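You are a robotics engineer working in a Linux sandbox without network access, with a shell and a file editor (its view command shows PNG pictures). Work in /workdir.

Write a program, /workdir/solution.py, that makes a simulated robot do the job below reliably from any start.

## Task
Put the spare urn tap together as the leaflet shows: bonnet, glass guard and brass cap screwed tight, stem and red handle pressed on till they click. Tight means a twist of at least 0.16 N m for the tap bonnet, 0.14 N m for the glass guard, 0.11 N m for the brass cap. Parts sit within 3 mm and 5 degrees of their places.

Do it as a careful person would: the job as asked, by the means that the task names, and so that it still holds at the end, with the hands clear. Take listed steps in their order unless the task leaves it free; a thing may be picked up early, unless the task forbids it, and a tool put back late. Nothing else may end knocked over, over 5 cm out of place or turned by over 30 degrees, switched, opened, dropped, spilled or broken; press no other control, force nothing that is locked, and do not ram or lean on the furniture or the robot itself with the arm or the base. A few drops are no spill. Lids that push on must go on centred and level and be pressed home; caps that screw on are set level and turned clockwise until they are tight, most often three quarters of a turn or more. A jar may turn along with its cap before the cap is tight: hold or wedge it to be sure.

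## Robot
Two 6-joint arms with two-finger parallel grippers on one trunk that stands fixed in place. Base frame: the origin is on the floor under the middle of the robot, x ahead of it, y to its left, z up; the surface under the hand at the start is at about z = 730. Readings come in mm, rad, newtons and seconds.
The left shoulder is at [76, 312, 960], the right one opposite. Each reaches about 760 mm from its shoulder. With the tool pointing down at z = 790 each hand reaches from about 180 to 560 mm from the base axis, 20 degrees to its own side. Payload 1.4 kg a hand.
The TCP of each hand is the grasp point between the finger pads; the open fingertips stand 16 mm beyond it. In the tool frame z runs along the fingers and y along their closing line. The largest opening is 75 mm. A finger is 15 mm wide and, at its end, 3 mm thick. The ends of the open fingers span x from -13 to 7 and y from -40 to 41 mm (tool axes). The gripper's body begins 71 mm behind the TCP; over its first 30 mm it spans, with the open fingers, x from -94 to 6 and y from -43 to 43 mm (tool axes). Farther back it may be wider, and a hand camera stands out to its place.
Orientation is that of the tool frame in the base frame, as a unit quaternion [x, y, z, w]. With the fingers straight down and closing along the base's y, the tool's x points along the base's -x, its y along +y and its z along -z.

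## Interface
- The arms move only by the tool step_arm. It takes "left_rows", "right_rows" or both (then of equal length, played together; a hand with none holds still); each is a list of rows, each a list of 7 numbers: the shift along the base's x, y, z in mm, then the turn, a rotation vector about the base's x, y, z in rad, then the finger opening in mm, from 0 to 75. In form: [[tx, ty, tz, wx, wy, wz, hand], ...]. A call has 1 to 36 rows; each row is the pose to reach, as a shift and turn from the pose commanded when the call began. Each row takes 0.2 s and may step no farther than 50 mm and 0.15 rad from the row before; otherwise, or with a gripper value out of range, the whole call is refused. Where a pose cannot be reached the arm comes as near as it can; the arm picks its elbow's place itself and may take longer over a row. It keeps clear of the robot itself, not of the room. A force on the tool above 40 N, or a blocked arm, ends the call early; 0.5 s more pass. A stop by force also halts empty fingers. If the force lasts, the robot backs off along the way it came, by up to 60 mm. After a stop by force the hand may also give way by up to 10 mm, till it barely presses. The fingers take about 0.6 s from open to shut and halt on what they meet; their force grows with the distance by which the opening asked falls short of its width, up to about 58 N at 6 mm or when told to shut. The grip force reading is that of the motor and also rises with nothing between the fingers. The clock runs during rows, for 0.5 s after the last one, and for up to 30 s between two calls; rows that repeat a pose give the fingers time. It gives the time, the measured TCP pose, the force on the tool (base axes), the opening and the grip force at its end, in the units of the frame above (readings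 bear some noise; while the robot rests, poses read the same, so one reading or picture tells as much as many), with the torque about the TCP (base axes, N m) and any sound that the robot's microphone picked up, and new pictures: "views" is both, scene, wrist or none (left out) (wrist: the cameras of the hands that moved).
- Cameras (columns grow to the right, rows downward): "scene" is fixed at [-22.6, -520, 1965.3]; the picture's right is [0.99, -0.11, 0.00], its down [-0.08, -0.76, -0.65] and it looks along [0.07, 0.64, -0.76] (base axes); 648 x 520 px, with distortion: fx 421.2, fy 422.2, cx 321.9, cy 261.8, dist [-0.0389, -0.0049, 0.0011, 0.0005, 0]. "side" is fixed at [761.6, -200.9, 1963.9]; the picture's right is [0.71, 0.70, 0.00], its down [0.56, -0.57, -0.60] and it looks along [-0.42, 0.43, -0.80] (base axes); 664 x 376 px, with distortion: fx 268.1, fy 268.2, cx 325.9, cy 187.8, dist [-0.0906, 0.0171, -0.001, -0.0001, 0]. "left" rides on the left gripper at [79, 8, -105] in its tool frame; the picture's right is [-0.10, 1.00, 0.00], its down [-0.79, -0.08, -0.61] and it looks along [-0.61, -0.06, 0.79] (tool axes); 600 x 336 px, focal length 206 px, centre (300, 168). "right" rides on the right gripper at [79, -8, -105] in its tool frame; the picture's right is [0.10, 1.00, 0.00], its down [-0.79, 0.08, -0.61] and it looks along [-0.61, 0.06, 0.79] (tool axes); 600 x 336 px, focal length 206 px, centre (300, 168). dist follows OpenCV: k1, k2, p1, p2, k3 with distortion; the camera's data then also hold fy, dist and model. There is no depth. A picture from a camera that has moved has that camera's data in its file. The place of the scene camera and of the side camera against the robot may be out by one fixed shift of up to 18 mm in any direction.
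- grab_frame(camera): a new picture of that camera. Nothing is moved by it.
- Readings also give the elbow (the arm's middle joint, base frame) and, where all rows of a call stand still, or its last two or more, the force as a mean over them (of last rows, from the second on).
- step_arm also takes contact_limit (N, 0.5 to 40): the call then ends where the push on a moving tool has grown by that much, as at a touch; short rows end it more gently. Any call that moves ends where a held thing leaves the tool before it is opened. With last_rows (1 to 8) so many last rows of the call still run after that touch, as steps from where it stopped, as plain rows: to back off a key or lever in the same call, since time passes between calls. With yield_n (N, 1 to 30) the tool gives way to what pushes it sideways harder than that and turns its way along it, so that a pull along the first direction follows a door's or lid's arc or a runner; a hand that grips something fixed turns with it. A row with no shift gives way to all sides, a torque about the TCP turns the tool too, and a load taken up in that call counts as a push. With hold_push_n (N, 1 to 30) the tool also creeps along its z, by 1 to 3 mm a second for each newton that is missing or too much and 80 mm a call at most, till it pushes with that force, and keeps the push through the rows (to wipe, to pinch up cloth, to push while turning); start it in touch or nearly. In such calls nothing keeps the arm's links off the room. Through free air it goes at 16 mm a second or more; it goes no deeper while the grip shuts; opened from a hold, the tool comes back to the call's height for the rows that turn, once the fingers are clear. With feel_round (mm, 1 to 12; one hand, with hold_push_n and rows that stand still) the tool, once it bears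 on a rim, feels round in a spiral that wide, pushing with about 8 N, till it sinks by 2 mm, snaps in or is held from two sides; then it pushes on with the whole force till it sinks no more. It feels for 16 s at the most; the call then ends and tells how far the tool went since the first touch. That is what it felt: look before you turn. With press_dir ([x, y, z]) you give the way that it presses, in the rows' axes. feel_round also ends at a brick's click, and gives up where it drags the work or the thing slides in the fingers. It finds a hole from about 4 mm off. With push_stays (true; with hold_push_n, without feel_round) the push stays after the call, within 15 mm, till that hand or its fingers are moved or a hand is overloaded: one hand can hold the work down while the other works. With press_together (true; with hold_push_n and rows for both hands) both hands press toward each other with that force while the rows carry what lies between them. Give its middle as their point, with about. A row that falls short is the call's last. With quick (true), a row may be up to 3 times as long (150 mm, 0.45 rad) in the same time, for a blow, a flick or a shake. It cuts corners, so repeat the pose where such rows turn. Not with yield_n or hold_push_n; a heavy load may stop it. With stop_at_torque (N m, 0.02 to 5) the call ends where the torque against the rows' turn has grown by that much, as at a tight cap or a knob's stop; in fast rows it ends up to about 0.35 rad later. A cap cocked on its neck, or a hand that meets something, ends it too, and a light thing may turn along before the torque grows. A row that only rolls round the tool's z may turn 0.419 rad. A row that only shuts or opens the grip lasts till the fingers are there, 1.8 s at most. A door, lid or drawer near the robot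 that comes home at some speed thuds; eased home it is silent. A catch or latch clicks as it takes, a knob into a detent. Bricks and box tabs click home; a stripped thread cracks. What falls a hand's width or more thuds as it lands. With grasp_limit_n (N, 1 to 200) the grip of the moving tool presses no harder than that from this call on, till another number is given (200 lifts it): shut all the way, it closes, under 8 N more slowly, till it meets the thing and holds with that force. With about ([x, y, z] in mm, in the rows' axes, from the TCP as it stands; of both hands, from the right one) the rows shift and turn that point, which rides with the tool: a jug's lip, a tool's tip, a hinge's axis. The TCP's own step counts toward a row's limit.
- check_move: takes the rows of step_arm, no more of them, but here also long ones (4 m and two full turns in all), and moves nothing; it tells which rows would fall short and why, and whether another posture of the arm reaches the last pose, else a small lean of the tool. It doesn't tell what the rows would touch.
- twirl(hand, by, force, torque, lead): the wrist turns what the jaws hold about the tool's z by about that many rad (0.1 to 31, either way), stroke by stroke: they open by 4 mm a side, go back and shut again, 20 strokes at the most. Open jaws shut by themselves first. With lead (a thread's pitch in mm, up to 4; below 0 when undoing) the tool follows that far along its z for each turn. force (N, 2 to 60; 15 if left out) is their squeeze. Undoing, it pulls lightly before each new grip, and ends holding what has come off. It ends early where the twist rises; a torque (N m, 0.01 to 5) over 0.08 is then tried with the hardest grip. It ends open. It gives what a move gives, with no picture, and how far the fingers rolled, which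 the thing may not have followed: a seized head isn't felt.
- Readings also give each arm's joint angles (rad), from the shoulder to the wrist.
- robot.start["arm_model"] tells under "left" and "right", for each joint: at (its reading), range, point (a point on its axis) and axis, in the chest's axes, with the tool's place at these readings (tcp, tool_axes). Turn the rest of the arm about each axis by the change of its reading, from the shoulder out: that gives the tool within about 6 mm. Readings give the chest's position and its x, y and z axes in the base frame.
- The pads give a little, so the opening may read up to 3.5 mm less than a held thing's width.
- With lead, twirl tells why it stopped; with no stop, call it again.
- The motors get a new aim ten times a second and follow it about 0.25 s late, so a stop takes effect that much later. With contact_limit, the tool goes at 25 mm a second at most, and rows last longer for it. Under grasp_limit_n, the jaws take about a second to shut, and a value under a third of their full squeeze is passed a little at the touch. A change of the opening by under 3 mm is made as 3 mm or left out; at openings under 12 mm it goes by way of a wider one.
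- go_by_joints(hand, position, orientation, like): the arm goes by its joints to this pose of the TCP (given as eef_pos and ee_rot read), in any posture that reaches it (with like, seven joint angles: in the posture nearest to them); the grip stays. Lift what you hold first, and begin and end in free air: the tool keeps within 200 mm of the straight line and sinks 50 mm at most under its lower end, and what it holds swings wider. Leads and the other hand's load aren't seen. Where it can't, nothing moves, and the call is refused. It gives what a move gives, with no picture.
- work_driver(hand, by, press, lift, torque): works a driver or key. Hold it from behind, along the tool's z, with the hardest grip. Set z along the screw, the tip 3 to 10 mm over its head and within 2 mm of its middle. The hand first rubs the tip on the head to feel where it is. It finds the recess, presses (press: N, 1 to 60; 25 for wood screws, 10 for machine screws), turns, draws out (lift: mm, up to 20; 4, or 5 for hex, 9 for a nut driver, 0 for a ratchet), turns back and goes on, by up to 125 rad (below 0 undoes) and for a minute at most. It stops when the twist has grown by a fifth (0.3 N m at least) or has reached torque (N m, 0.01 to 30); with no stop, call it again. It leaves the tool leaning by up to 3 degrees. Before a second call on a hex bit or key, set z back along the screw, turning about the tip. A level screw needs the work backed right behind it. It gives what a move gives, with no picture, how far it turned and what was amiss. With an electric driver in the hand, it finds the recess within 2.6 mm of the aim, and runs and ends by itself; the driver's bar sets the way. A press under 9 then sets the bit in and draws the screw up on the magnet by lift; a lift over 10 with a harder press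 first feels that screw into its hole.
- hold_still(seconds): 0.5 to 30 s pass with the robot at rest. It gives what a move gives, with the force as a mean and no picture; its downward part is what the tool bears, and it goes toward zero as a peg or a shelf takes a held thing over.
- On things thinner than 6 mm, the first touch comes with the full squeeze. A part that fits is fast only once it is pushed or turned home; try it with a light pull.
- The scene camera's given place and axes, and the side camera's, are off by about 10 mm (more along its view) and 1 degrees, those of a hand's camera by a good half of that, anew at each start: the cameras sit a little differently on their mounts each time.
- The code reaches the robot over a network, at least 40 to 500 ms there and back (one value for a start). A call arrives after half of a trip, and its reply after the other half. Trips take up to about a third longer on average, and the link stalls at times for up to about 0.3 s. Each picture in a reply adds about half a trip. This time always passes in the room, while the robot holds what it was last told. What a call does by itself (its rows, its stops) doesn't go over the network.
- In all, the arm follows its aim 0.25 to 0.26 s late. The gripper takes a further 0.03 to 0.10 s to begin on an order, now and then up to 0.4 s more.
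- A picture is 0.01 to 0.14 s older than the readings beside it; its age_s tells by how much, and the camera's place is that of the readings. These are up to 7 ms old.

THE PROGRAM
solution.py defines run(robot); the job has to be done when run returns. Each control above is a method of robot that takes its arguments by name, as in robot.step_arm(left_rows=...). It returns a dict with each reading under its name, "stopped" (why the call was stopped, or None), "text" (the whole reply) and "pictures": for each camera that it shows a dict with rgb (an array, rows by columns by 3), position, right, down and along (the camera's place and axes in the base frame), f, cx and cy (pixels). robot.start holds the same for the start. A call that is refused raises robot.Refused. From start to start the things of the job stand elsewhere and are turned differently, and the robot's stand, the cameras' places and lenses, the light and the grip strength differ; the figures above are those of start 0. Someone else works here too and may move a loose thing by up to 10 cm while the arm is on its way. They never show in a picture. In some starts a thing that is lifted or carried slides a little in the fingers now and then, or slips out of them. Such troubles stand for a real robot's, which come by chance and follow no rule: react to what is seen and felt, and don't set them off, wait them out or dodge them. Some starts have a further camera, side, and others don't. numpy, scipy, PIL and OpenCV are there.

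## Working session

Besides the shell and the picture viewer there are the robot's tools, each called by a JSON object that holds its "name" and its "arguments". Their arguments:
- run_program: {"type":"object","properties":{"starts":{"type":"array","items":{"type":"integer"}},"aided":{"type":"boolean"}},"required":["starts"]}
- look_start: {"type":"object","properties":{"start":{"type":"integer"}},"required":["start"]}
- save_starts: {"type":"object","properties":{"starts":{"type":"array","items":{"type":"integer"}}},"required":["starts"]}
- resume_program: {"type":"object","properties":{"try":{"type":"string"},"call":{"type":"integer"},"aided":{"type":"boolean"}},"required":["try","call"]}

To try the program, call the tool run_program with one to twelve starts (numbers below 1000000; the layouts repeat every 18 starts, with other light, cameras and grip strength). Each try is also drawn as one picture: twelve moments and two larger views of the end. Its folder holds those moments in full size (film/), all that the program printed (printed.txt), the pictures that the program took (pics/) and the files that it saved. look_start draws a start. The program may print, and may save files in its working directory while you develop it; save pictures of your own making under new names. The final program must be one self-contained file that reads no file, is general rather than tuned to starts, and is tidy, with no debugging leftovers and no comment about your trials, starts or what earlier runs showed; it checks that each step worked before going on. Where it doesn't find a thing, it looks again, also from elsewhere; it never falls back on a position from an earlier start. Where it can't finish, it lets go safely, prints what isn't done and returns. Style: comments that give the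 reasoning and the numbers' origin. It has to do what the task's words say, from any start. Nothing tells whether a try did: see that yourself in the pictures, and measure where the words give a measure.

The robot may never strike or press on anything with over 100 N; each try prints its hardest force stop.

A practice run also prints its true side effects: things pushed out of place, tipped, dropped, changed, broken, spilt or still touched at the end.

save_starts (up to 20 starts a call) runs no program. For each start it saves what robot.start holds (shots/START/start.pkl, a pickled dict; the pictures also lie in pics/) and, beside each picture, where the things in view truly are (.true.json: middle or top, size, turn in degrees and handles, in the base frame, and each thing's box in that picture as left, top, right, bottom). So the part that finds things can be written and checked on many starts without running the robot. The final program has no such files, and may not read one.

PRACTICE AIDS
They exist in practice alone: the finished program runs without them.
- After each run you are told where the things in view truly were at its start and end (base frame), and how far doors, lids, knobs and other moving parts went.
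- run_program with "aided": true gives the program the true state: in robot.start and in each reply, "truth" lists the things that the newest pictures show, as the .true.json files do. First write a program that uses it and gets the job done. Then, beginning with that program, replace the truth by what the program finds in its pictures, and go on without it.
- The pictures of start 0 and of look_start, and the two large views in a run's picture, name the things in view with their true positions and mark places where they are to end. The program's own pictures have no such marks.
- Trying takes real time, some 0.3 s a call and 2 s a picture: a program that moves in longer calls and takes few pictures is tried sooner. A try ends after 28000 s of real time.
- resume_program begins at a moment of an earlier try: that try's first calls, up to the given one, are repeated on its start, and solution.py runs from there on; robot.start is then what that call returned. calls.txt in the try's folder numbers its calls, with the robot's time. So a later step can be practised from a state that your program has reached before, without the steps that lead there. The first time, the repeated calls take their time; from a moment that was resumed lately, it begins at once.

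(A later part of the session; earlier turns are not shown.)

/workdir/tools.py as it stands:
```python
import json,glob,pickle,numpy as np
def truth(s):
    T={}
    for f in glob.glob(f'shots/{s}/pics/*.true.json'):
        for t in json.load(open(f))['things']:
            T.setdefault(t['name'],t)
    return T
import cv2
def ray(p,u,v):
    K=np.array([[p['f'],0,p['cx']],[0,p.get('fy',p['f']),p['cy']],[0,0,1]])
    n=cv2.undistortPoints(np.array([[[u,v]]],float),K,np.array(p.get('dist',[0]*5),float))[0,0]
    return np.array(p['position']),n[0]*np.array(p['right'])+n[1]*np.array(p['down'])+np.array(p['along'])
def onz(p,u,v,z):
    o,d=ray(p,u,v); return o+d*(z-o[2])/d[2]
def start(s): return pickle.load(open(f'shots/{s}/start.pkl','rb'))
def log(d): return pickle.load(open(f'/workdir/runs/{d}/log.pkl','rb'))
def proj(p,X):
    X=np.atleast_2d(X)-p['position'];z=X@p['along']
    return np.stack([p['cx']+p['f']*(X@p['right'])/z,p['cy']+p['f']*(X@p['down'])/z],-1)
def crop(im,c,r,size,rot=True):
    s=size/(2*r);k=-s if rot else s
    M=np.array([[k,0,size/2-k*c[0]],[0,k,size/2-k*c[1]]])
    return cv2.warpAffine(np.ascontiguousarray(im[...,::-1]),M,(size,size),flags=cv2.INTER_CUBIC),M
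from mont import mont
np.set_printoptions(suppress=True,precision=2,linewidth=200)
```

```bash
cd /workdir && cat src/i_find.py src/j_handle.py src/k_fit.py
```

```text
# ----------------------------------------------------------------------------------------------
# Finding the stand and the parts
# ----------------------------------------------------------------------------------------------
def park(arm):
    if norm(twist_to(arm.T, arm.home)[:3]) > 40:
        arm.travel(arm.home)


def make_room(arm):
    """Sends the other arm home, unless it holds a part."""
    other = arm.bench.other(arm)
    if not other.load:
        try:
            park(other)
        except Blocked:
            park(arm)
            park(other)


def go(arm, T, opening=None):
    make_room(arm)
    arm.travel(T, opening)


def go_to_see(arm, points, merit, ignored):
    """Takes the hand's camera to where it sees these points well; False if it can't."""
    make_room(arm)
    for T in islice(arm.bench.vantages(arm, points, merit, ignored), 0, 20, 4):
        with suppress(Blocked):
            arm.travel(T)
            return True
    return False


def peek(arm, point, distance, azimuth, tilt):
    """A look at a point, from farther off or leaning more than asked where that is needed."""
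    bench = arm.bench
    tools = (bench.viewpoint(arm, np.array(point), distance + back, azimuth * DEG,
                             (tilt + more) * DEG)
             for back in range(0, 100, 15) for more in range(0, 45, 5))
    for T in tools:
        if arm.room(T) > 0.1 and arm.clearance(T, arm.opening, bench.obstacles()) > 25:
            go(arm, T)
            break
    return bench.look(arm)


def survey(bench):
    """Finds the fixtures, and then the parts, in a round of pictures by each hand."""
    for arm in bench.arms:
        arm.play(arm.sweep(arm.aim, arm.home))
        for opening in (75, 20):
            arm.grip(opening)
            bench.calibrate(arm)
        arm.grip(0)
    for arm, board in zip(bench.arms, bench.boards):
        for x, y in ((540, 110), (540, 240), (480, 20), (600, 180)):
            if not (board.known and bench.stand.known):
                view = peek(arm, (x, arm.sign * y, TABLE), 400, -arm.sign * 15, 15)
                if not board.known:
                    bench.find_fixture(view, board, (480, arm.sign * 220), (230, 280))
                if not bench.stand.known:
                    bench.find_fixture(view, bench.stand, *bench.AREA)
        if not (board.known and bench.stand.known):
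            raise Trouble("the stand or a board is not in sight")
        arm.travel(arm.home)
    # The tube stands tall in its cup, and is hard to see from afar.
    bench.parts["tube"].put(bench.boards[1].T @ pose(TUBE_CUP + 45 * Z), spread(1, 2))
    views = sum((tour(arm, board) for arm, board in zip(bench.arms, bench.boards)), [])
    bench.find_leaflet(views[:len(views) // 2])
    # What is easy to tell goes first, so that it isn't taken for something else.
    for name in ("handle", "bush", "cap", "bonnet", "seat", "stem", "guard", "tube", "spring"):
        part = bench.parts[name]
        fits = scan(bench, part, views)
        part.leads = [fit.T[:3, 3] for fit in fits]
        if fits and fits[0].support > 0.3 and not part.known:
            part.put(fits[0].T, spread(2, 5))


def find_stand(bench):
    """Seeks the stand from high up, after it has moved."""
    for arm in sorted(bench.arms, key=lambda arm: len(arm.load)):
        for distance, azimuth, tilt in ((400, 15, 15), (300, 35, 15)):
            view = peek(arm, bench.stand.place, distance, -arm.sign * azimuth, tilt)
            if not bench.misses or bench.find_fixture(view, bench.stand, *bench.AREA):
                bench.misses = 0
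                return
    raise Trouble("the stand is not in sight")


def scan(bench, part, views):
    """Fits of a part anywhere on the table. Much looks like chrome, so more spots are tried."""
    return bench.search(part, views, count=7 if part.shape.materials == ["chrome"] else 3)


def tour(arm, board):
    """Pictures of a board, of the table around it and of the stand's near side."""
    side, stand = arm.sign, arm.bench.stand
    views = [peek(arm, board.place + [x, side * y, 0], 230, side * azimuth, 5 + x / 5)
             for x, y, azimuth in ((60, 50, 20), (-60, 50, 15), (-60, -50, -15), (60, -50, -15),
                                   (0, 0, 0))]
    views.append(peek(arm, stand.place + 20 * Z, 300, -side * 35, 15))
    views.append(peek(arm, stand.place + 40 * Z, 240, -side * 50, 40))
    arm.travel(arm.home)
    return views


def close_look(bench, part, middle, earlier, axis=None):
    """A picture of a place from near by: on a line of sight well apart from earlier ones, or
    else along an axis. A list of it, which is empty if no hand can get there."""
    reach = min(part.shape.radius, 25)
    points = middle + box((-reach, reach), (-reach, reach), (5,))

    def merit(sights):
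        steep = np.exp(-((sights[:, 2] + 0.75) / 0.3) ** 2)  # some 50 degrees down
        apart = np.prod([ramp(1 - sights @ unit(middle - view.T[:3, 3]), -0.02, 0.35)
                         for view in earlier], axis=0)
        return steep * apart if axis is None else (sights @ axis) ** 4 * apart ** 0.3

    for arm in sorted(bench.arms, key=lambda arm: norm(arm.chain.base - middle)):
        if go_to_see(arm, points, merit, [part]):
            return [bench.look(arm)]
    return []


def plainness(part):
    """The share of a part's outline that shows as edges in near views, at the least. Glass and
    mirroring metal show little of theirs, but a spring's is all small streaks."""
    return {"tube": 0.12, "guard": 0.28, "seat": 0.33, "stem": 0.38}.get(part.name, 0.44)


def identify(bench, part, views, middle):
    """Puts the part where near views show it. Returns by how much that pose beats the best one
    with the ends the other way round, or None if the views don't show the part."""
    fits = bench.search(part, views, middle[:2], (40, 40))
    if not fits or fits[0].support < plainness(part):
        return None
    if part.name in ("spring", "tube"):  # their two ends are alike
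        T, lead = fits[0].T @ (FLIP if fits[0].T[2, 2] < 0 else np.eye(4)), np.inf
    else:
        fits = [fit for fit in fits if fit.support > 0.55 * fits[0].support]
        costs = -2 * np.array([fit.support for fit in fits])
        for view in views:
            poses = [fit.poses.get(view, fit.T) for fit in fits]
            costs += misfits(part.shape, poses, view)
            if part.name == "seat":
                costs += [hole_misfit(part.shape, T, view) for T in poses]
        T = fits[np.argmin(costs)].T
        reversed_ = np.array([fit.T[:3, 2] @ T[:3, 2] < 0 for fit in fits])
        lead = costs[reversed_].min(initial=np.inf) - costs.min()
    part.put(T, spread(2, 5))
    for view in views:
        bench.sight(view, part, 0.6 * plainness(part))
    # If the estimate lay inside the table or a board, the fingertips would seem to have no room.
    corners = carry(part.T, part.shape.hull)
    part.local = shifted(part.T, max(0, min(map(bench.ground, corners)) - corners[:, 2].min()) * Z)
    return lead


def among(place, places):
    return sum(norm(place - other) < 20 for other in places)


def follow(bench, part, leads, shunned=()):
    """Looks closely at one place after another, and around each, till the part is found."""
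    tried = []
    while leads and len(tried) < 5:
        middle, views = leads.pop(0), []
        if among(middle, tried) or among(middle, shunned):
            continue
        tried.append(middle)
        for _ in range(2):
            views += close_look(bench, part, middle, views)
        if not views:
            continue
        lead = identify(bench, part, views, middle)
        for _ in range(2):
            if lead is not None and lead < 1:  # too close to call: look at one of its ends
                views += close_look(bench, part, part.place, views, part.T[:3, 2])
                lead = identify(bench, part, views, middle)
        if lead is not None and not among(part.place, shunned):
            return True
        part.known = False
        leads = [fit.T[:3, 3] for fit in bench.search(part, views, middle[:2], (150, 150), 5)[:1]
                 if fit.support > 0.7 * plainness(part)] + leads
    return False


def locate(bench, part):
    """Makes sure of where a loose part is and which way round; if need be, by a new search of
    each half of the table. What a hand has twice reached for in vain may be something else, so
    it comes last."""
    leads = [part.place] * part.known + part.leads
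    last = leads[0][1] if leads else 0
    shunned = [place for place in part.missed if among(place, part.missed) > 1]
    if follow(bench, part, leads, shunned):
        return
    for arm, board in sorted(zip(bench.arms, bench.boards), key=lambda pair: -pair[0].sign * last):
        views = tour(arm, board) + [
            peek(arm, (x, arm.sign * y, TABLE), 250, arm.sign * azimuth, tilt)
            for x, y, azimuth, tilt in ((560, 420, 10, 10), (330, 380, 0, 0), (320, 200, -25, 0),
                                        (340, 20, -50, 0), (630, 60, -25, 25))]
        if follow(bench, part, [fit.T[:3, 3] for fit in scan(bench, part, views)], shunned):
            return
    part.missed.clear()
    if not follow(bench, part, shunned):
        raise Trouble(f"the {part.name} is not in sight")
# ----------------------------------------------------------------------------------------------
# Taking and laying down parts
# ----------------------------------------------------------------------------------------------
def slack(arm, shift, rotation):
    """The doubt of a part between the pads, which leave it free only in their own plane."""
    return spread([shift, 0.1, shift], rotation * np.array([0.15, 1, 0.15]), arm.T[:3, :3])


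def see_held(bench, view, part):
    """Fits a held part, also as it would be if it had swung between the pads."""
    tool = part.holder.T
    starts = [turned_about(part.T, tool[:3, 3] + 10 * tool[:3, 2], turn(a * DEG * tool[:3, 1]))
              for a in (0, -9, 9)]
    return bench.sight(view, part, 0.6 * plainness(part), starts)


def clasp(part, grasp, squeeze):
    """Shuts the fingers on a part."""
    arm = grasp.arm
    arm.grip(0, squeeze)
    if not grasp.least < arm.opening < grasp.width + 2.5:
        arm.failures.append((arm.T, 1.5))
        let_go(arm)
        raise Trouble(f"the fingers missed the {part.name}")


def let_go(arm):
    """Opens the hand and draws it back."""
    for part in arm.load:
        part.put(part.T, spread(1, 2))
    arm.grip(arm.opening + 9)
    arm.slide(backed(arm.T), step=10)


def reach_for(bench, part, grasp, T):
    """Brings the open fingers round a part, looking again and again, as it may be moved."""
    arm, planned, loose = grasp.arm, part.T, part.holder is None

    def goal(share):
        R = swing(planned[:3, 2], part.T[:3, 2]) @ T[:3, :3]
        return backed(pose(part.place - R @ grasp.held[:3, 3], R), share)

    def seen():
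        part.loosen(spread(0.5, 1) if loose else spread(0.1, 0.3))
        view = bench.look(arm)
        if not loose:
            bench.mind_stand()
        if bench.sight(view, part, 0.55 * plainness(part)).good or not loose:
            return True
        # It may have rolled; and with no fixture in sight, the hand may be a centimetre off.
        part.loosen(spread([5, 5, 2], 3))
        starts = [shifted(part.T, shift) for shift in box((-9, 0, 9), (-9, 0, 9), (0,))]
        return bench.sight(view, part, 0.8 * plainness(part), starts).good

    go(arm, goal(1), grasp.opening)
    there = seen()
    if there:
        arm.slide(goal(0.45), step=10)
        there = seen()
    if not there:
        arm.slide(goal(1), step=10)
        raise Trouble(f"the {part.name} is not where it was")
    arm.glide(goal(0.12), step=5)
    seen()
    # A thin part that lies is held best with the fingertips right down on what it lies on.
    deeper = 2 * (abs(part.T[2, 2]) < 0.7 and grasp.width < 18)
    if not arm.glide(shifted(goal(0), -deeper * Z), step=2.5):
        arm.relax()  # pressing would drag the board along
        if arm.place[2] - goal(0)[2, 3] > 8:  # the table is met at most 5 mm early
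            arm.failures.append((T, 3))
            arm.slide(goal(1), step=10)
            raise Trouble(f"the hand met something on its way to the {part.name}")


def take(bench, part, grasp, T, squeeze):
    """Picks a part up, with the tool at T."""
    arm = grasp.arm
    part.missed.append(part.place)
    reach_for(bench, part, grasp, T)
    clasp(part, grasp, squeeze)
    part.missed, part.leads = [], []
    held = inv(arm.T) @ part.T  # the pads square it up and centre it
    square = [0, 1, 0] if abs(held[1, 2]) > 0.9 else [1, 0, 1]
    held[:3, :3] = swing(held[:3, 2], held[:3, 2] * square) @ held[:3, :3]
    held[1, 3] = 0
    part.put(arm.T @ held, slack(arm, 1, 3), arm)
    arm.slide(shifted(arm.T, 35 * Z), step=8)
    inspect(bench, part)


def inspect(bench, part):
    """Looks at how the part sits in the hand."""
    part.loosen(slack(part.holder, 1, 3))
    see_held(bench, bench.look(part.holder), part)


def lay(bench, part, T):
    """Sets the part down on the table."""
    arm = part.holder
    go(arm, shifted(T, 20 * Z))
    inspect(bench, part)
    above = carry(part.T, part.shape.corners)[:, 2].min() - TABLE
    if not arm.glide(shifted(arm.T, -(above + 1.5) * Z), step=4):
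        arm.relax()
    let_go(arm)
# ----------------------------------------------------------------------------------------------
# Fitting a part
# ----------------------------------------------------------------------------------------------
# Tries, in mm along and across the own camera's line of sight, along which it judges worst. The
# tightest gate, the bush's, takes a part from about half a millimetre off.
PECKS = [(0, 0), (0, 0), (0.9, 0), (-0.9, 0), (0, 0.9), (0, -0.9), (1.8, 0), (-1.8, 0), (0, 1.7),
         (0, -1.7), (2.8, 0), (-2.8, 0)]
PITCH, THREAD = 2.0, 6.0  # mm that the threads lead in a turn, and in all


class Stuck(Trouble):
    """A part does not go on in the way that it is held."""


class Fitting:
    """Brings a part that is in the hand down onto its neck, with both hands' cameras watching."""

    def __init__(self, plan, grasp, T):
        self.plan, self.bench, self.step, self.part = plan, plan.bench, plan.step, plan.part
        self.grasp, self.arm, self.axes = grasp, grasp.arm, T[:3, :3]
        self.observer = None

    @property
    def height(self):
        return self.part.place[2] - self.bench.stand.place[2]

    def gate(self, number):
        """A gate's place, and the height of the part's middle as it gets there."""
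        name, point, meets = self.step.gates[number]
        place = carry(self.bench.thing(name).T, point)
        return place, place[2] - self.bench.stand.place[2] - meets

    def tool(self, height, over):
        """The tool's pose with the part upright at this height, over that point."""
        held = self.part.local
        R = swing(self.axes @ held[:3, 2], self.bench.stand.T[:3, 2]) @ self.axes
        return pose([*over[:2], self.bench.stand.place[2] + height] - R @ held[:3, 3], R)

    def post_observer(self, place):
        """The hand's own camera can't tell distance well; the other one looks from the side."""
        bench, other = self.bench, self.bench.other(self.arm)
        own = unit((place - self.arm.camera.place) * [1, 1, 0])
        points = place + lathe([(-3, 8), (10, 8), (20, 8)], sides=4)

        def merit(sights):
            return abs(np.cross(own, sights)[:, 2]) * np.exp(-((sights[:, 2] + 0.45) / 0.5) ** 2)

        other.grip(0)
        if go_to_see(other, points, merit, [bench.thing(gate[0]) for gate in self.step.gates]):
            self.observer = other

    def watch(self, shift=0.5):
        """Looks with both cameras; the part may have slid by shift between the pads."""
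        bench, part = self.bench, self.part
        part.loosen(slack(self.arm, shift, 2 * shift))
        for arm in filter(None, (self.observer, self.arm)):
            view = bench.look(arm)
            for name, _, _ in self.step.gates:
                if name in PARTS:
                    bench.sight(view, bench.parts[name], 0.7 * plainness(bench.parts[name]))
            see_held(bench, view, part)
        bench.mind_stand()

    def above(self, gap):
        """The tool's pose with the part's lower end this high over the first gate."""
        place, _ = self.gate(0)
        top = place[2] - self.bench.stand.place[2] - self.part.shape.corners[:, 2].min()
        return self.tool(top + gap, place)

    def approach(self):
        go(self.arm, self.above(20))
        inspect(self.bench, self.part)
        self.arm.slide(self.above(10))
        self.post_observer(self.gate(0)[0])
        self.watch(2)

    def descend(self, place, meets, until):
        """Goes down through a gate. A few newtons slide a part into the chamfer; much more than
        half the squeeze would turn it between the pads."""
        arm, push = self.arm, min(6, 0.45 * self.step.squeeze)
        if arm.glide(self.tool(meets + 1, place)):
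            arm.settle(self.tool(self.height, place))
        if arm.sink(self.tool(max(until, meets - 3), place), 2, push):
            arm.sink(shifted(arm.T, (until - self.height) * Z), 3, push)
        arm.relax()

    def enter(self, number, rest, beyond):
        """Passes a gate, after which the part is to come to rest at that height; it is pushed a
        little beyond. If it comes to stand on the rim, it is lifted and tried a little beside."""
        arm = self.arm
        for along, across in PECKS:
            place, meets = self.gate(number)
            arm.glide(self.tool(meets + 3, place), touch=np.inf if self.height < meets else TOUCH)
            self.watch()
            place, meets = self.gate(number)
            sight = unit((place - arm.camera.place) * [1, 1, 0])
            self.descend(place + along * sight + across * np.cross(Z, sight), meets, rest - beyond)
            self.watch()
            if self.height < meets - min(5, 0.6 * (meets - rest)) and norm(
                    (self.part.place - self.gate(number)[0])[:2]) < 3:
                return
        raise Stuck(f"the {self.part.name} does not go into its place")

    def release(self):
        """Lets go; the part is then upright on its neck, and only its height is unsure."""
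        bench, part = self.bench, self.part
        part.put(self.plan.at_height(self.height), spread([0.3, 0.3, 2], 1), bench.stand)
        let_go(self.arm)

    def run(self):
        """Takes the part through all its gates, and leaves it there."""
        self.approach()
        last, finish = len(self.step.gates) - 1, self.step.finish
        try:
            for number in range(last):
                self.enter(number, self.gate(number + 1)[1] + 4, 0)
            self.enter(last, self.plan.lowest(self.grasp) + THREAD * (finish == "screw"),
                       {"drop": 0, "click": 2, "screw": THREAD}[finish])
        except Trouble:
            if self.part.holder is None:  # it has slipped out, maybe into its place
                self.release()
            else:  # it is drawn straight up and off
                rise = max(0, self.above(20)[2, 3] - self.arm.place[2])
                self.arm.glide(shifted(self.arm.T, rise * Z), step=5, touch=np.inf)
            raise
        self.release()
```

```bash
cd /workdir && cat src/l_finish.py src/f_arm.py src/z_main.py
```

```text
# ----------------------------------------------------------------------------------------------
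# Pressing and screwing a part home, and checking it
# ----------------------------------------------------------------------------------------------
PUSH = 2.0  # N downward while screwing
EARLY = 35  # degrees into a stroke


def gauge(plan, anew=False, strict=1.0):
    """How far above its home a part on its neck is seen to be; None if it isn't seen there. With
    anew, the cameras don't look from where they are."""
    bench, part, step = plan.bench, plan.part, plan.step
    heights = np.arange(step.home, max(part.place[2] - bench.stand.place[2], step.home) + 4, 4)
    points = carry(plan.at_height(step.home), lathe([(part.shape.corners[:, 2].max(), 8)], sides=8))
    least = strict * (0.3 if part.name == "spring" else 0.4)  # an empty neck gives up to 0.15

    def seen(arm):
        doubt = spread([0.3, 0.3, 3 + len(heights)], 1)
        part.put(plan.at_height(heights.mean()), doubt, bench.stand)
        return bench.sight(bench.look(arm), part, least, map(plan.at_height, heights)).good

    def merit(sights):
        return np.exp(-((sights[:, 2] + 0.55) / 0.3) ** 2)  # some 35 degrees down

    arms = sorted(bench.arms, key=lambda arm: norm(arm.camera.place - part.place))
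    near = [arm for arm in arms if norm(arm.camera.place - part.place) < 240 and not anew]
    if any(map(seen, near)) or any(
            go_to_see(arm, points, merit, bench.parts.values()) and seen(arm) for arm in arms):
        return part.place[2] - bench.stand.place[2] - step.home
    return None


def regrip(plan, grasp, T, squeeze):
    """Takes hold of a part that is on its neck."""
    reach_for(plan.bench, plan.part, grasp, T)
    clasp(plan.part, grasp, squeeze)
    plan.bench.stand.loosen(on_table(2, 3))  # what comes next may shift it


def press(plan):
    """Presses harder and harder, straight down, till the part is heard to snap on."""
    bench, part = plan.bench, plan.part
    grasp, T = plan.pushing()
    regrip(plan, grasp, T, 200)
    arm = grasp.arm
    rest, point = arm.aim, arm.reading[:3, 3] + part.place - arm.place
    for force in range(5, 60, 4):
        reply = arm.play(line(arm.aim, arm.chain.pressing(rest, point, force), 5, 0.03))
        if bench.clicked or reply["stopped"] or arm.force[2] > 35:  # the arm stops at 40 N
            break
    if not reply["stopped"]:
        arm.play(line(arm.aim, rest, 8, 0.05))
    let_go(arm)
    if not bench.clicked:
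        arm.failures.append((T, 1.5))
        raise Trouble(f"the {part.name} did not click")


def straighten(bench):
    """The handle spins freely with the stem, so the work beside it may have turned it. A light
    pinch on its flat faces squares it again: near its top, as fingers that shut on its round foot
    would turn it."""
    step = copy(STEP["handle"])
    step.grips = {16: 0}
    plan = Plan(bench, step)
    plan.part.put(plan.at_height(step.home), spread(0.4, 0.7), bench.stand)
    plan.grasps = [grasp for grasp in plan.grasps if grasp.width < 12]
    for grasp in plan.grasps:
        grasp.opening = 24  # room for its 17 mm side, however it is turned
    for _ in range(4):
        try:
            grasp, T = plan.pushing()
            regrip(plan, grasp, T, 25)
            return let_go(grasp.arm)
        except Trouble as trouble:
            print(f"Setback: {trouble}.")
    raise Trouble("the handle could not be pinched")


def stroke(plan, grasp, span):
    """Turns the part in the hand clockwise by up to span degrees. Returns how far it went, and
    whether the part then resisted with its tight twist. Unless that was early in the stroke, the
    hand opens and goes back.

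    The hand leans, so it goes round the part's axis on a cone. The grip is light enough to slip
    at about 0.6 N m, before the stand would turn along."""
    arm, first, axis = grasp.arm, grasp.arm.T, plan.part.place
    lead = twist_to(arm.reading_at(first), arm.aim)

    def order(angle, push):
        T = turned_about(first, axis, turn(-angle * DEG * Z))
        aim = moved(arm.reading_at(T), lead)
        return arm.chain.pressing(aim, aim[:3, 3] + axis - T[:3, 3], push)

    def angle_now():
        return -turn_of(arm.T[:3, :3] @ first[:3, :3].T)[2] / DEG

    def twist_at(angle):
        """The torque on the hand about the part's axis; the wrist's friction adds up to 0.15."""
        arm.play(line(arm.aim, order(angle, PUSH), 10, 0.05))
        return arm.torque[2] + np.cross(arm.place - axis, arm.force)[2] / 1000

    arm.play([order(0, PUSH)])
    reply = arm.play([order(angle, PUSH) for angle in range(5, span + 1, 5)], stop_at_torque=0.25)
    at = angle_now()
    firm = reply["stopped"] and np.median(
        [twist_at(at + more) for more in (3, 6, 9)]) > plan.step.tight + 0.17
    end = angle_now()
    arm.play(line(arm.aim, order(end, 0), 10, 0.05))
    if not (firm and at < EARLY):
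        arm.grip(grasp.opening)
        arm.play([order(angle, 0) for angle in np.linspace(end, 0, int(abs(end) / 6) + 2)[1:]])
    return at, firm


def screw(plan):
    """Turns the part clockwise, stroke by stroke, till it is tight. A hand that meets something
    feels a twist too, so only one that comes early in a stroke counts."""
    bench, part, step = plan.bench, plan.part, plan.step
    grasp, tools = plan.turning()
    regrip(plan, grasp, tools[0], step.squeeze)
    arm, axes, span = grasp.arm, tools[0][:3, :3], 10 * (len(tools) - 1)
    stand, turned = bench.stand.T, 0
    for _ in range(60):
        at, firm = stroke(plan, grasp, span)
        if firm and at < EARLY:
            return let_go(arm)
        if firm:
            span = max(EARLY + 5, int(at) - 20)
        # The part has sunk, and the stand may have crept: the hand is centred anew.
        sunk = np.clip(part.local[2, 3] - step.home, 0, PITCH * max(0, at) / 360)
        part.local = shifted(part.local, -sunk * Z)
        part.loosen(spread([0, 0, 0.3], 0))
        bench.stand.loosen(on_table(1.5, 2))
        bench.look(bench.other(arm))  # the near camera sees too little of the stand
        bench.sight(bench.look(arm), part, 0.7 * plainness(part))
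        drift, turned = twist_to(stand, bench.stand.T), turned + at
        if (bench.misses > 1 or norm(drift[:3]) > 12 or abs(drift[5]) > 8 * DEG
                or turned > 360 * (THREAD / PITCH + 2)):
            break
        arm.glide(pose(part.place - axes @ grasp.held[:3, 3], axes), step=5, touch=np.inf)
        clasp(part, grasp, step.squeeze)
    let_go(arm)
    raise Trouble(f"the {part.name} is not tight yet")
# ----------------------------------------------------------------------------------------------
# An arm: where its tool truly is, and how to bring it somewhere
# ----------------------------------------------------------------------------------------------
TOUCH = 3.2  # N upward; the joints' friction makes up to 2.5 N of that reading


class Trouble(Exception):
    """A step did not work."""


class Blocked(Trouble):
    """An arm could not get somewhere."""


def off_beam(corners):
    """The gap to the beam that bears the shoulders; its front edge is at x = 165, z = 890."""
    return np.maximum(corners[..., 0] - 165, corners[..., 2] - 890).min(-1)


def read_pose(reply, side):
    return pose(reply[side + "_eef_pos"], Rotation.from_quat(reply[side + "_ee_rot"]).as_matrix())


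def camera_pose(picture):
    axes = np.array([picture["right"], picture["down"], picture["along"]]).T
    return pose(picture["position"], Rotation.from_matrix(axes).as_matrix())


def line(A, B, step=25, swing_step=0.1):
    """Poses along the straight way from A to B, without A."""
    twist = twist_to(A, B)
    count = int(max(norm(twist[:3]) / step, norm(twist[3:]) / swing_step) + 0.999) or 1
    return [moved(A, twist * k / count) for k in range(1, count + 1)]


class Arm:
    """aim is the pose last ordered, reading the one that the robot tells, and T the true one."""

    UNEVEN = spread(0.8, 0.15)  # what the error model leaves over, from posture to posture

    def __init__(self, bench, side):
        self.bench, self.world, self.side = bench, bench.world, side
        start = bench.robot.start
        self.sign = 1 if side == "left" else -1
        first, second = start["arm_model"][side]["point"][:2]
        self.chain = Chain(np.array(start["chest position"]) + [first[0], first[1], second[2]])
        self.aim = self.reading = read_pose(start, side)
        self.home = pose([270, self.sign * 380, 930], facing(0))
        self.failures = []  # poses in which something went wrong, each with a cost of trying again
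        self.model = self.world.claim(self.chain.error_twists(self.reading).shape[1])
        self.rest = self.world.claim(6)
        self.world.fade(self.rest, 0, self.UNEVEN)
        self.ordered = 75.0
        self.note(start)
        self.camera = Thing(self.world, "camera", None)
        mount = self.T @ inv(self.reading) @ camera_pose(start["pictures"][side])
        self.camera.put(mount, spread([3.5, 3.5, 8], 0.35, mount[:3, :3]), self)

    def note(self, reply):
        reading = read_pose(reply, self.side)
        twist = twist_to(self.reading, reading)
        kept = np.exp(-norm(twist[:3]) / 80 - norm(twist[3:]) / (25 * DEG))
        self.world.fade(self.rest, kept, np.sqrt(1 - kept ** 2) * self.UNEVEN)
        self.reading, self.errors = reading, self.chain.error_twists(reading)
        self.opening = reply[self.side + "_opening"]
        self.force = np.array(reply[self.side + "_force"])
        self.torque = np.array(reply[self.side + "_torque"])

    @property
    def T(self):
        mean = self.world.mean
        return moved(self.reading, self.errors @ mean[self.model] + mean[self.rest])

    @property
    def place(self):
        return self.T[:3, 3]

    @property
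    def slopes(self):
        J = np.zeros((6, len(self.world.mean)))
        J[:, self.model], J[:, self.rest] = self.errors, np.eye(6)
        return J

    @property
    def shape(self):
        return gripper(round(2 * self.opening) / 2)

    @property
    def load(self):
        """The parts in this hand."""
        return [part for part in self.bench.parts.values() if part.holder is self]

    def error_at(self, reading):
        mean = self.world.mean
        return self.chain.error_twists(reading) @ mean[self.model] + mean[self.rest]

    def reading_at(self, T):
        """What the arm will read when its tool is truly at T."""
        reading = T
        for _ in range(3):
            reading = moved(T, -self.error_at(reading))
        return reading

    def room(self, T):
        return self.chain.room(self.chain.solve(self.reading_at(T)))

    def azimuth(self, point):
        return heading(point - self.chain.base)

    def play(self, aims, opening=None, **options):
        """Sends poses, in the terms of the readings, as rows. Returns the last reply."""
        self.ordered = self.ordered if opening is None else float(np.clip(opening, 0, 75))
        # 20 rows of 0.14 rad stay under half a turn, beyond which rotation vectors jump.
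        while True:
            twists = [twist_to(self.aim, aim) for aim in aims[:36]]
            count = next((k for k, t in enumerate(twists) if norm(t[3:]) > 2), len(twists))
            rows = [[*map(float, twist), self.ordered] for twist in twists[:count]]
            reply = self.bench.call("step_arm", **{self.side + "_rows": rows}, **options)
            self.aim, aims = aims[count - 1], aims[count:]
            reply["short"] = self.side + " hand out of reach" in reply["text"] and self.astray()
            if reply["stopped"] or reply["short"]:
                self.aim, aims = self.reading, []  # the robot takes back the rest of the order
            for arm in self.bench.arms:
                arm.check_load(arm is self and "left the tool" in (reply["stopped"] or ""))
            if not aims:
                return reply

    def check_load(self, felt):
        """Notices that a part has slipped out; even the stem keeps the fingers 6 mm apart."""
        for part in self.load:
            if felt or self.opening < 3:
                self.bench.lose(part)
                raise Trouble(f"the {part.name} slipped out of the hand")

    def astray(self):
        """Whether the tool is farther from its order than friction leaves it in free air."""
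        lag = twist_to(self.aim, self.reading)
        return norm(lag[:3]) > 6 or norm(lag[3:]) > 2 * DEG

    def grip(self, opening, force=200):
        self.play([self.aim], opening, grasp_limit_n=force)

    def sweep(self, A, B):
        """Poses from A to B with all joints turning evenly, without A."""
        first, last = self.chain.solve(np.array([A, B]), strict=False)
        for count in range(1, 200):
            way = [self.chain.forward(q)[0] for q in np.linspace(first, last, count + 1)]
            steps = np.array([twist_to(*pair) for pair in zip(way, way[1:])])
            if norm(steps[:, :3], axis=1).max() < 40 and norm(steps[:, 3:], axis=1).max() < 0.12:
                return way[1:-1] + [B]

    def slide(self, T, step=20, opening=None, **options):
        """Goes straight to the true pose T."""
        return self.play(line(self.aim, self.reading_at(T), step), opening, **options)

    def correct(self, T, **options):
        """Adds to the order what the tool lacks to be at the true pose T."""
        return self.play(line(self.aim, moved(self.aim, twist_to(self.T, T)), 5, 0.05), **options)

    def settle(self, T):
        """The joints stick and slip, so each small move ends some 0.7 mm beside its aim. Moves
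        are made till one happens to end right over or under T."""
        for _ in range(8):
            error = twist_to(self.T, T)
            if norm(error[:2]) < 0.5 and norm(error[3:]) < 0.7 * DEG:
                return
            self.correct(shifted(T, -0.5 * error[2] * Z))

    def glide(self, T, step=3.0, touch=TOUCH):
        """Goes straight to T in short moves, each of which makes up for the one before. A joint
        that turns back may overshoot by 3 mm, so each further try is content with less. Returns
        whether it got there, rather than touching something below on the way."""
        way = [(point, 0.6) for point in line(self.T, T, step)]
        for point, near in way + [(T, near) for near in (0.6, 1.2, 1.8, 2.2, 2.6)]:
            if norm(self.place - T[:3, 3]) < near:
                break
            if self.correct(point)["stopped"]:
                raise Trouble(f"the {self.side} arm was stopped")
            if self.force[2] > touch:
                return False
        return True

    def sink(self, T, step, push):
        """Goes straight down to T, unless that takes more than this push. Near a touch only the
        height is ordered: sideways orders would pile up, and then flick the tool aside."""
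        touched = np.inf
        for _ in range(int((self.place[2] - T[2, 3]) / step) + 12):
            left = self.place[2] - T[2, 3]
            if left < 0.6 or self.force[2] > push:
                break
            if self.force[2] > TOUCH:
                touched = self.place[2]
            if self.place[2] > touched - 2:
                self.play([shifted(self.aim, -1.2 * Z)])
            else:
                self.correct(shifted(T, max(0, left - step) * Z))
        return self.force[2] <= push

    def relax(self):
        """Stops pressing on what is below."""
        for _ in range(8):
            if self.force[2] < 2:
                return
            self.play([shifted(self.aim, 1.5 * Z)])

    def body(self, T):
        """Balls (x, y, z, radius) that cover the hand and the forearm."""
        joints = self.chain.forward(self.chain.solve(T, strict=False))[1]
        hand = [(-4, 0, 0, 30), (-25, 0, -40, 52), (-44, 0, -85, 62), (-44, 0, -150, 45),
                (75, 0, -110, 34), (30, 0, -110, 25)]
        return np.vstack([np.c_[carry(T, np.array(hand)[:, :3]), np.array(hand)[:, 3]],
                          np.c_[np.linspace(joints[2], joints[3], 5), [48] * 5]])

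    def apart(self, T, bodies):
        """The least gap between this arm at T and the balls of the other."""
        mine = self.body(T)
        return (norm(mine[:, None, :3] - bodies[:, :3], axis=2) - mine[:, 3:] - bodies[:, 3]).min()

    @cached_property
    def parked(self):
        return self.body(self.home)

    def clearance(self, T, opening, things, load=(), floor=TABLE + 30, above=0):
        """The least gap of the hand at T, and of its load, from things and from a floor that is
        high enough to spare parts whose place isn't known."""
        gap, hand = np.inf, [(bulk(round(opening)), T), (WRIST_MOTOR, self.chain.motor(T))]
        for shape, place in hand + [(part.shape, T @ part.local) for part in load]:
            corners = carry(place, shape.corners)
            gap = min(gap, corners[:, 2].min() - floor, off_beam(corners))
            low, high = corners.min(0) - 30, corners.max(0) + 30
            for thing in things:
                points = carry(thing.T, thing.shape.skin)
                points = points[((points > low) & (points < high)).all(1) & (points[:, 2] > above)]
                if len(points):
                    gap = min(gap, shape.distance(carry(inv(place), points)).min())
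                    if not above:
                        gap = min(gap, thing.shape.distance(carry(inv(thing.T), corners)).min())
        return gap

    def route(self, goal, rise):
        """Orders that lead up, across and down to goal, bent where a joint would pass its end."""
        def allowed(P):
            q = self.chain.solve(P, strict=False)
            return self.chain.forward(np.clip(q, JOINT_LOW + 0.07, JOINT_HIGH - 0.07))[0]

        level = min(self.aim[2, 3], goal[2, 3]) + rise
        A, B = (shifted(end, max(0, level - end[2, 3]) * Z) for end in (self.aim, goal))
        way = line(self.aim, A, 25) + self.sweep(allowed(A), allowed(B)) + line(B, goal, 25)
        return [allowed(P) for P in way[:-1]] + [goal]

    def free_route(self, T, opening):
        """The route to the true pose T that rises just high enough to touch nothing."""
        things, load, other = self.bench.obstacles(), self.load, self.bench.other(self)
        bodies, goal = other.body(other.T), self.reading_at(T)

        def gap(P):
            return min(self.clearance(P, opening, things, load), self.apart(P, bodies))

        ends = [(end[:3, 3], gap(end)) for end in (moved(self.aim, self.error_at(self.aim)), T)]
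        best, way = -10, None
        for rise in (0, 30, 60, 100, 150, 200, 260):
            aims = self.route(goal, rise)
            poses = [moved(aim, self.error_at(aim)) for aim in aims]
            # 15 mm to spare are wanted, but near its ends the way can't have much more than they.
            spare = min(gap(P) - min(15, *(there - 1 + norm(P[:3, 3] - end) / 4
                                           for end, there in ends)) for P in poses)
            if spare > best:
                best, way = spare, aims
            if spare > 0:
                break
        if way is None:
            raise Blocked(f"the {self.side} arm has no free way")
        return way

    def travel(self, T, opening=None):
        """Goes to the true pose T through free air; on from there, if a row falls short."""
        self.failures.append((T, 6))  # unless it gets there
        for _ in range(3):
            aims = [self.aim] + self.free_route(T, max(self.opening, opening or 0))
            reply = self.play(sum((line(*pair, 45, 0.14) for pair in zip(aims, aims[1:])), []),
                              opening)
            if reply["stopped"] or not reply["short"]:
                break
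        if reply["stopped"] or reply["short"]:
            raise Blocked(f"the {self.side} arm was stopped on its way")
        self.failures.pop()
        if self.astray():  # after a stop, the order isn't known exactly
            self.aim = self.reading
def clear_away(bench):
    """Lays down what a hand still holds, and takes both hands away from the work."""
    for arm in sorted(bench.arms * 3, key=lambda arm: not arm.load):  # three tries for each
        try:
            for part in arm.load:
                plan = Plan(bench, STEP[part.name])
                lay(bench, part, plan.leave(Grasp(arm, part.local, arm.opening + 1))[1])
            make_room(arm)
            park(arm)
        except Trouble as trouble:
            print(f"While clearing away: {trouble}.")


def run(robot):
    bench, left = Bench(robot), list(STEPS)
    try:
        survey(bench)
        while left:
            if left[0].name == "bush":
                put_aside(bench, STEP["guard"])
            assemble(bench, left[0])
            print(f"The {left.pop(0).name} is fitted.")
        straighten(bench)
    except Trouble as trouble:
        undone = ", ".join(f"fitting the {step.name}" for step in left) or "squaring the handle"
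        print(f"Giving up: {trouble}. Not done: {undone}.")
    clear_away(bench)
```

```bash
cd /workdir && ls runs/040_start5409 && ls runs/040_start5409/pics | wc -l && ls runs/040_start5409/pics | tail -5 && wc -l runs/040_start5409/calls.txt && cat exp/strip.py && cut -c1-150 runs/040_start5409/calls.txt | sed -n '1,5p'
```

```text
calls.txt
film
film.png
pics
printed.txt
solution.py
530
687_right.png
691_left.json
691_left.png
693_left.json
693_left.png
642 runs/040_start5409/calls.txt
# strip.py RUN_startS x y z radius first last count : crops around a point from the hand pictures (reading-based poses)
import sys,json,glob,os,cv2,numpy as np
sys.path.insert(0,'/workdir')
from tools import crop,proj
def strip(d,c,r,first,last,count,size=150,maxd=260):
    out=[]
    for f in sorted(glob.glob(f'/workdir/runs/{d}/pics/*t.png'),key=lambda f:int(os.path.basename(f).split('_')[0])):
        n=int(os.path.basename(f).split('_')[0])
        if not first<=n<=last: continue
        p=json.load(open(f[:-3]+'json'));p={k:np.array(v) if isinstance(v,list) else v for k,v in p.items()}
        z=(c-p['position'])@p['along'];u=proj(p,c)[0]
        if 40<z and np.linalg.norm(c-p['position'])<maxd and 30<u[0]<570 and 20<u[1]<316: out.append((n,f,u,r*p['f']/z))
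    out=[out[k] for k in sorted(set(np.linspace(0,len(out)-1,count).round().astype(int)))] if out else []
    tiles=[]
    for n,f,u,R in out:
        im=cv2.imread(f)[...,::-1];im=np.clip(255*(im/np.percentile(im,97))**.7,0,255).astype('uint8');o=crop(im,u,R,size)[0];cv2.putText(o,os.path.basename(f)[:-4],(2,11),0,.35,(0,255,255));tiles.append(o)
    return tiles+[np.zeros((size,size,3),'uint8')]*(count-len(tiles))
if __name__=='__main__':
    a=sys.argv;t=strip(a[1],np.array(a[2:5],float),float(a[5]),int(a[6]),int(a[7]),int(a[8]),200,330)
    cv2.imwrite('/tmp/a.png',np.vstack([np.hstack(t[i:i+6]) for i in range(0,len(t),6)]))
1 1.7 s step_arm
2 2.8 s step_arm
3 3.1 s grab_frame
4 4.8 s step_arm
5 5.2 s grab_frame
```

```bash
cd /workdir && sed -n '180,420p' runs/040_start5409/calls.txt | awk '{printf "%s:%s:%s ", $1,$2,substr($4,1,1)}' ; echo; python exp/strip.py 040_start5409 617 122 850 45 150 420 30
```

```text
180:387.8:s 181:389.6:s 182:393.1:s 183:393.5:g 184:398.2:s 185:398.5:g 186:417.0:s 187:417.3:g 188:419.1:s 189:419.4:g 190:420.7:s 191:421.9:s 192:422.9:s 193:424.1:s 194:424.5:g 195:425.8:s 196:426.9:s 197:428.0:s 198:429.0:s 199:430.5:s 200:432.3:s 201:432.6:g 202:437.0:s 203:439.7:s 204:440.0:g 205:442.5:s 206:442.9:g 207:449.6:s 208:450.0:g 209:452.1:s 210:452.4:g 211:455.0:s 212:455.4:g 213:457.6:s 214:457.9:g 215:460.1:s 216:460.5:g 217:463.3:s 218:463.7:g 219:466.1:s 220:466.4:g 221:470.3:s 222:473.2:s 223:473.6:g 224:476.5:s 225:476.9:g 226:479.5:s 227:479.8:g 228:482.4:s 229:482.8:g 230:486.2:s 231:486.6:g 232:500.2:s 233:505.8:s 234:506.2:g 235:512.9:s 236:514.8:s 237:515.1:g 238:523.4:s 239:523.7:g 240:528.3:s 241:528.7:g 242:537.6:s 243:538.0:g 244:540.8:s 245:541.2:g 246:543.8:s 247:544.1:g 248:546.4:s 249:546.8:g 250:549.0:s 251:549.3:g 252:552.1:s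 253:552.5:g 254:554.7:s 255:555.0:g 256:560.0:s 257:562.9:s 258:563.3:g 259:566.2:s 260:566.6:g 261:569.2:s 262:569.5:g 263:572.1:s 264:572.4:g 265:575.5:s 266:575.9:g 267:590.5:s 268:594.9:s 269:595.3:g 270:598.9:s 271:599.3:g 272:608.7:s 273:609.0:g 274:611.6:s 275:612.0:g 276:615.6:s 277:615.9:g 278:618.9:s 279:619.2:g 280:626.5:s 281:626.8:g 282:628.9:s 283:629.3:g 284:631.8:s 285:632.2:g 286:634.3:s 287:634.7:g 288:636.9:s 289:637.2:g 290:640.0:s 291:640.3:g 292:642.8:s 293:643.1:g 294:646.9:s 295:649.8:s 296:650.2:g 297:653.2:s 298:653.5:g 299:656.1:s 300:656.5:g 301:659.0:s 302:659.4:g 303:662.9:s 304:663.2:g 305:675.5:s 306:675.8:g 307:680.6:s 308:681.0:g 309:690.7:s 310:692.1:s 311:692.5:g 312:697.8:s 313:698.2:g 314:706.5:s 315:710.1:s 316:710.5:g 317:713.3:s 318:713.6:g 319:716.2:s 320:716.5:g 321:718.8:s 322:719.1:g 323:721.3:s 324:721.6:g 325:724.4:s 326:724.8:g 327:726.9:s 328:727.3:g 329:732.1:s 330:735.1:s 331:735.4:g 332:738.4:s 333:738.7:g 334:741.3:s 335:741.6:g 336:744.2:s 337:744.5:g 338:747.6:s 339:747.9:g 340:761.7:s 341:765.6:s 342:765.9:g 343:771.1:s 344:772.3:s 345:772.7:g 346:779.1:s 347:779.4:g 348:782.4:s 349:782.7:g 350:790.1:s 351:790.5:g 352:792.6:s 353:792.9:g 354:795.5:s 355:795.9:g 356:798.1:s 357:798.4:g 358:800.6:s 359:800.9:g 360:803.7:s 361:804.1:g 362:806.5:s 363:806.8:g 364:810.6:s 365:813.6:s 366:813.9:g 367:816.9:s 368:817.2:g 369:819.8:s 370:820.1:g 371:822.6:s 372:823.0:g 373:826.4:s 374:826.7:g 375:839.9:s 376:840.2:g 377:845.6:s 378:845.9:g 379:856.0:s 380:857.4:s 381:857.8:g 382:863.2:s 383:863.6:g 384:872.1:s 385:875.6:s 386:876.0:g 387:878.8:s 388:879.2:g 389:881.8:s 390:882.1:g 391:884.3:s 392:884.7:g 393:886.9:s 394:887.2:g 395:890.0:s 396:890.4:g 397:892.6:s 398:893.0:g 399:897.9:s 400:900.8:s 401:901.2:g 402:904.1:s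 403:904.5:g 404:907.1:s 405:907.5:g 406:910.1:s 407:910.4:g 408:913.5:s 409:913.8:g 410:928.3:s 411:932.7:s 412:933.0:g 413:936.4:s 414:936.7:g 415:946.3:s 416:946.6:g 417:949.6:s 418:950.0:g 419:957.3:s 420:957.7:g 
```

View /tmp/a.png

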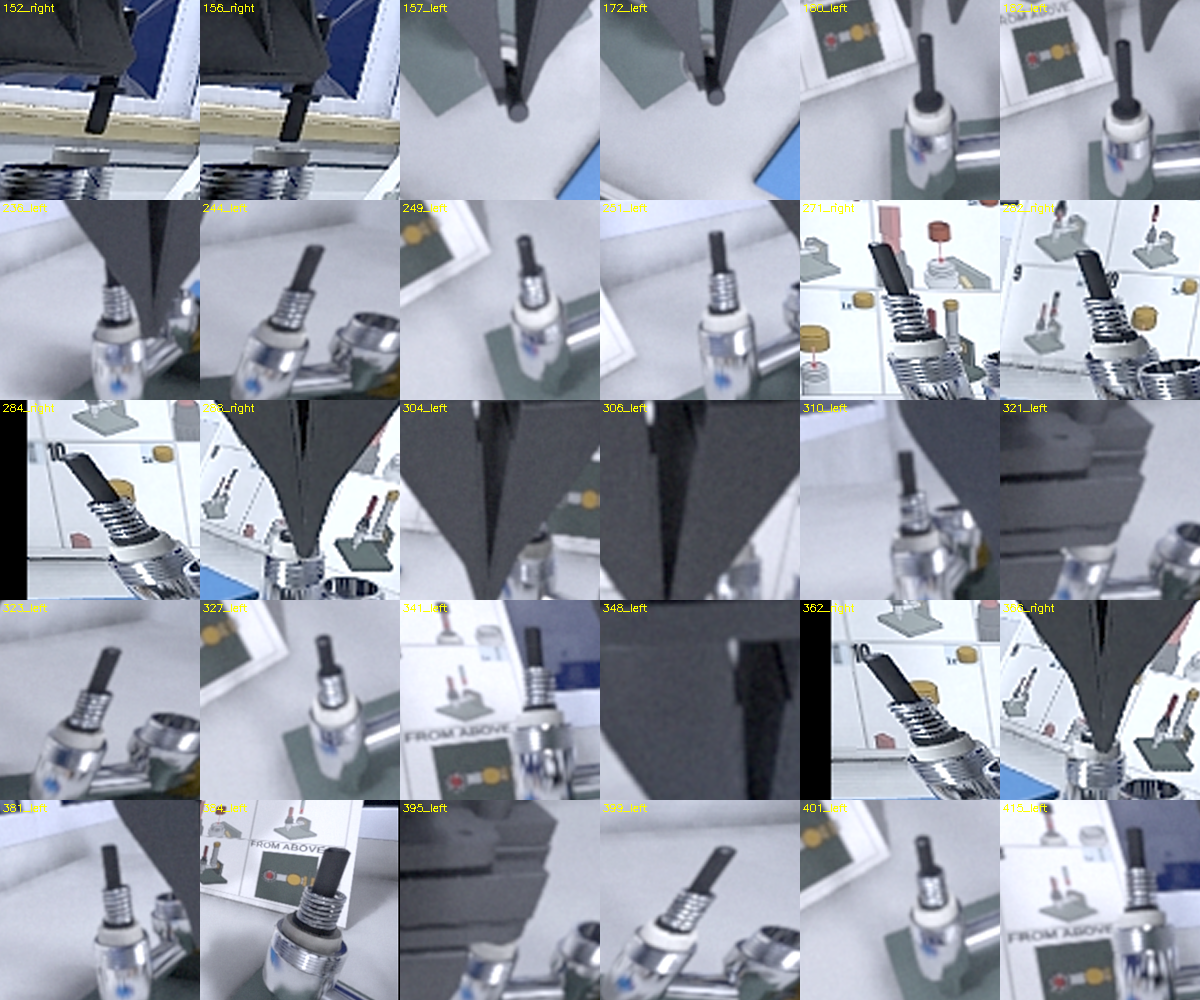

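```bash
cd /workdir && ls runs/040_start5409/pics | grep png | awk -F_ '$1>=190 && $1<=240' | tr '\n' ' '; cat mont.py; python mont.py 4 0.55 0 $(ls runs/040_start5409/pics/*.png | awk -F/ '{split($NF,a,"_"); if (a[1]>=196 && a[1]<=236) print}' | head -16)
```

```text
190_left.png 211_left.png 213_left.png 216_left.png 218_left.png 223_left.png 230_left.png 234_left.png 236_left.png 238_left.png 240_left.png import sys,cv2,numpy as np
# usage: mont.py cols scale rot180 files...
def mont(ims,cols,out='/tmp/a.png'):
    h=max(i.shape[0] for i in ims);w=max(i.shape[1] for i in ims)
    ims=[cv2.copyMakeBorder(i,0,h-i.shape[0],0,w-i.shape[1],cv2.BORDER_CONSTANT) for i in ims]
    while len(ims)%cols: ims.append(ims[0]*0)
    cv2.imwrite(out,np.vstack([np.hstack(ims[i:i+cols]) for i in range(0,len(ims),cols)]))
if __name__=='__main__':
    cols=int(sys.argv[1]);sc=float(sys.argv[2]);rot=int(sys.argv[3]);ims=[]
    for f in sys.argv[4:]:
        im=cv2.imread(f)
        if rot: im=im[::-1,::-1].copy()
        im=cv2.resize(im,None,fx=sc,fy=sc,interpolation=cv2.INTER_CUBIC if sc>1 else cv2.INTER_AREA)
        cv2.putText(im,f.split('/')[-1][:-4],(3,12),0,0.4,(0,255,255),1);ims.append(im)
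    mont(ims,cols)
```

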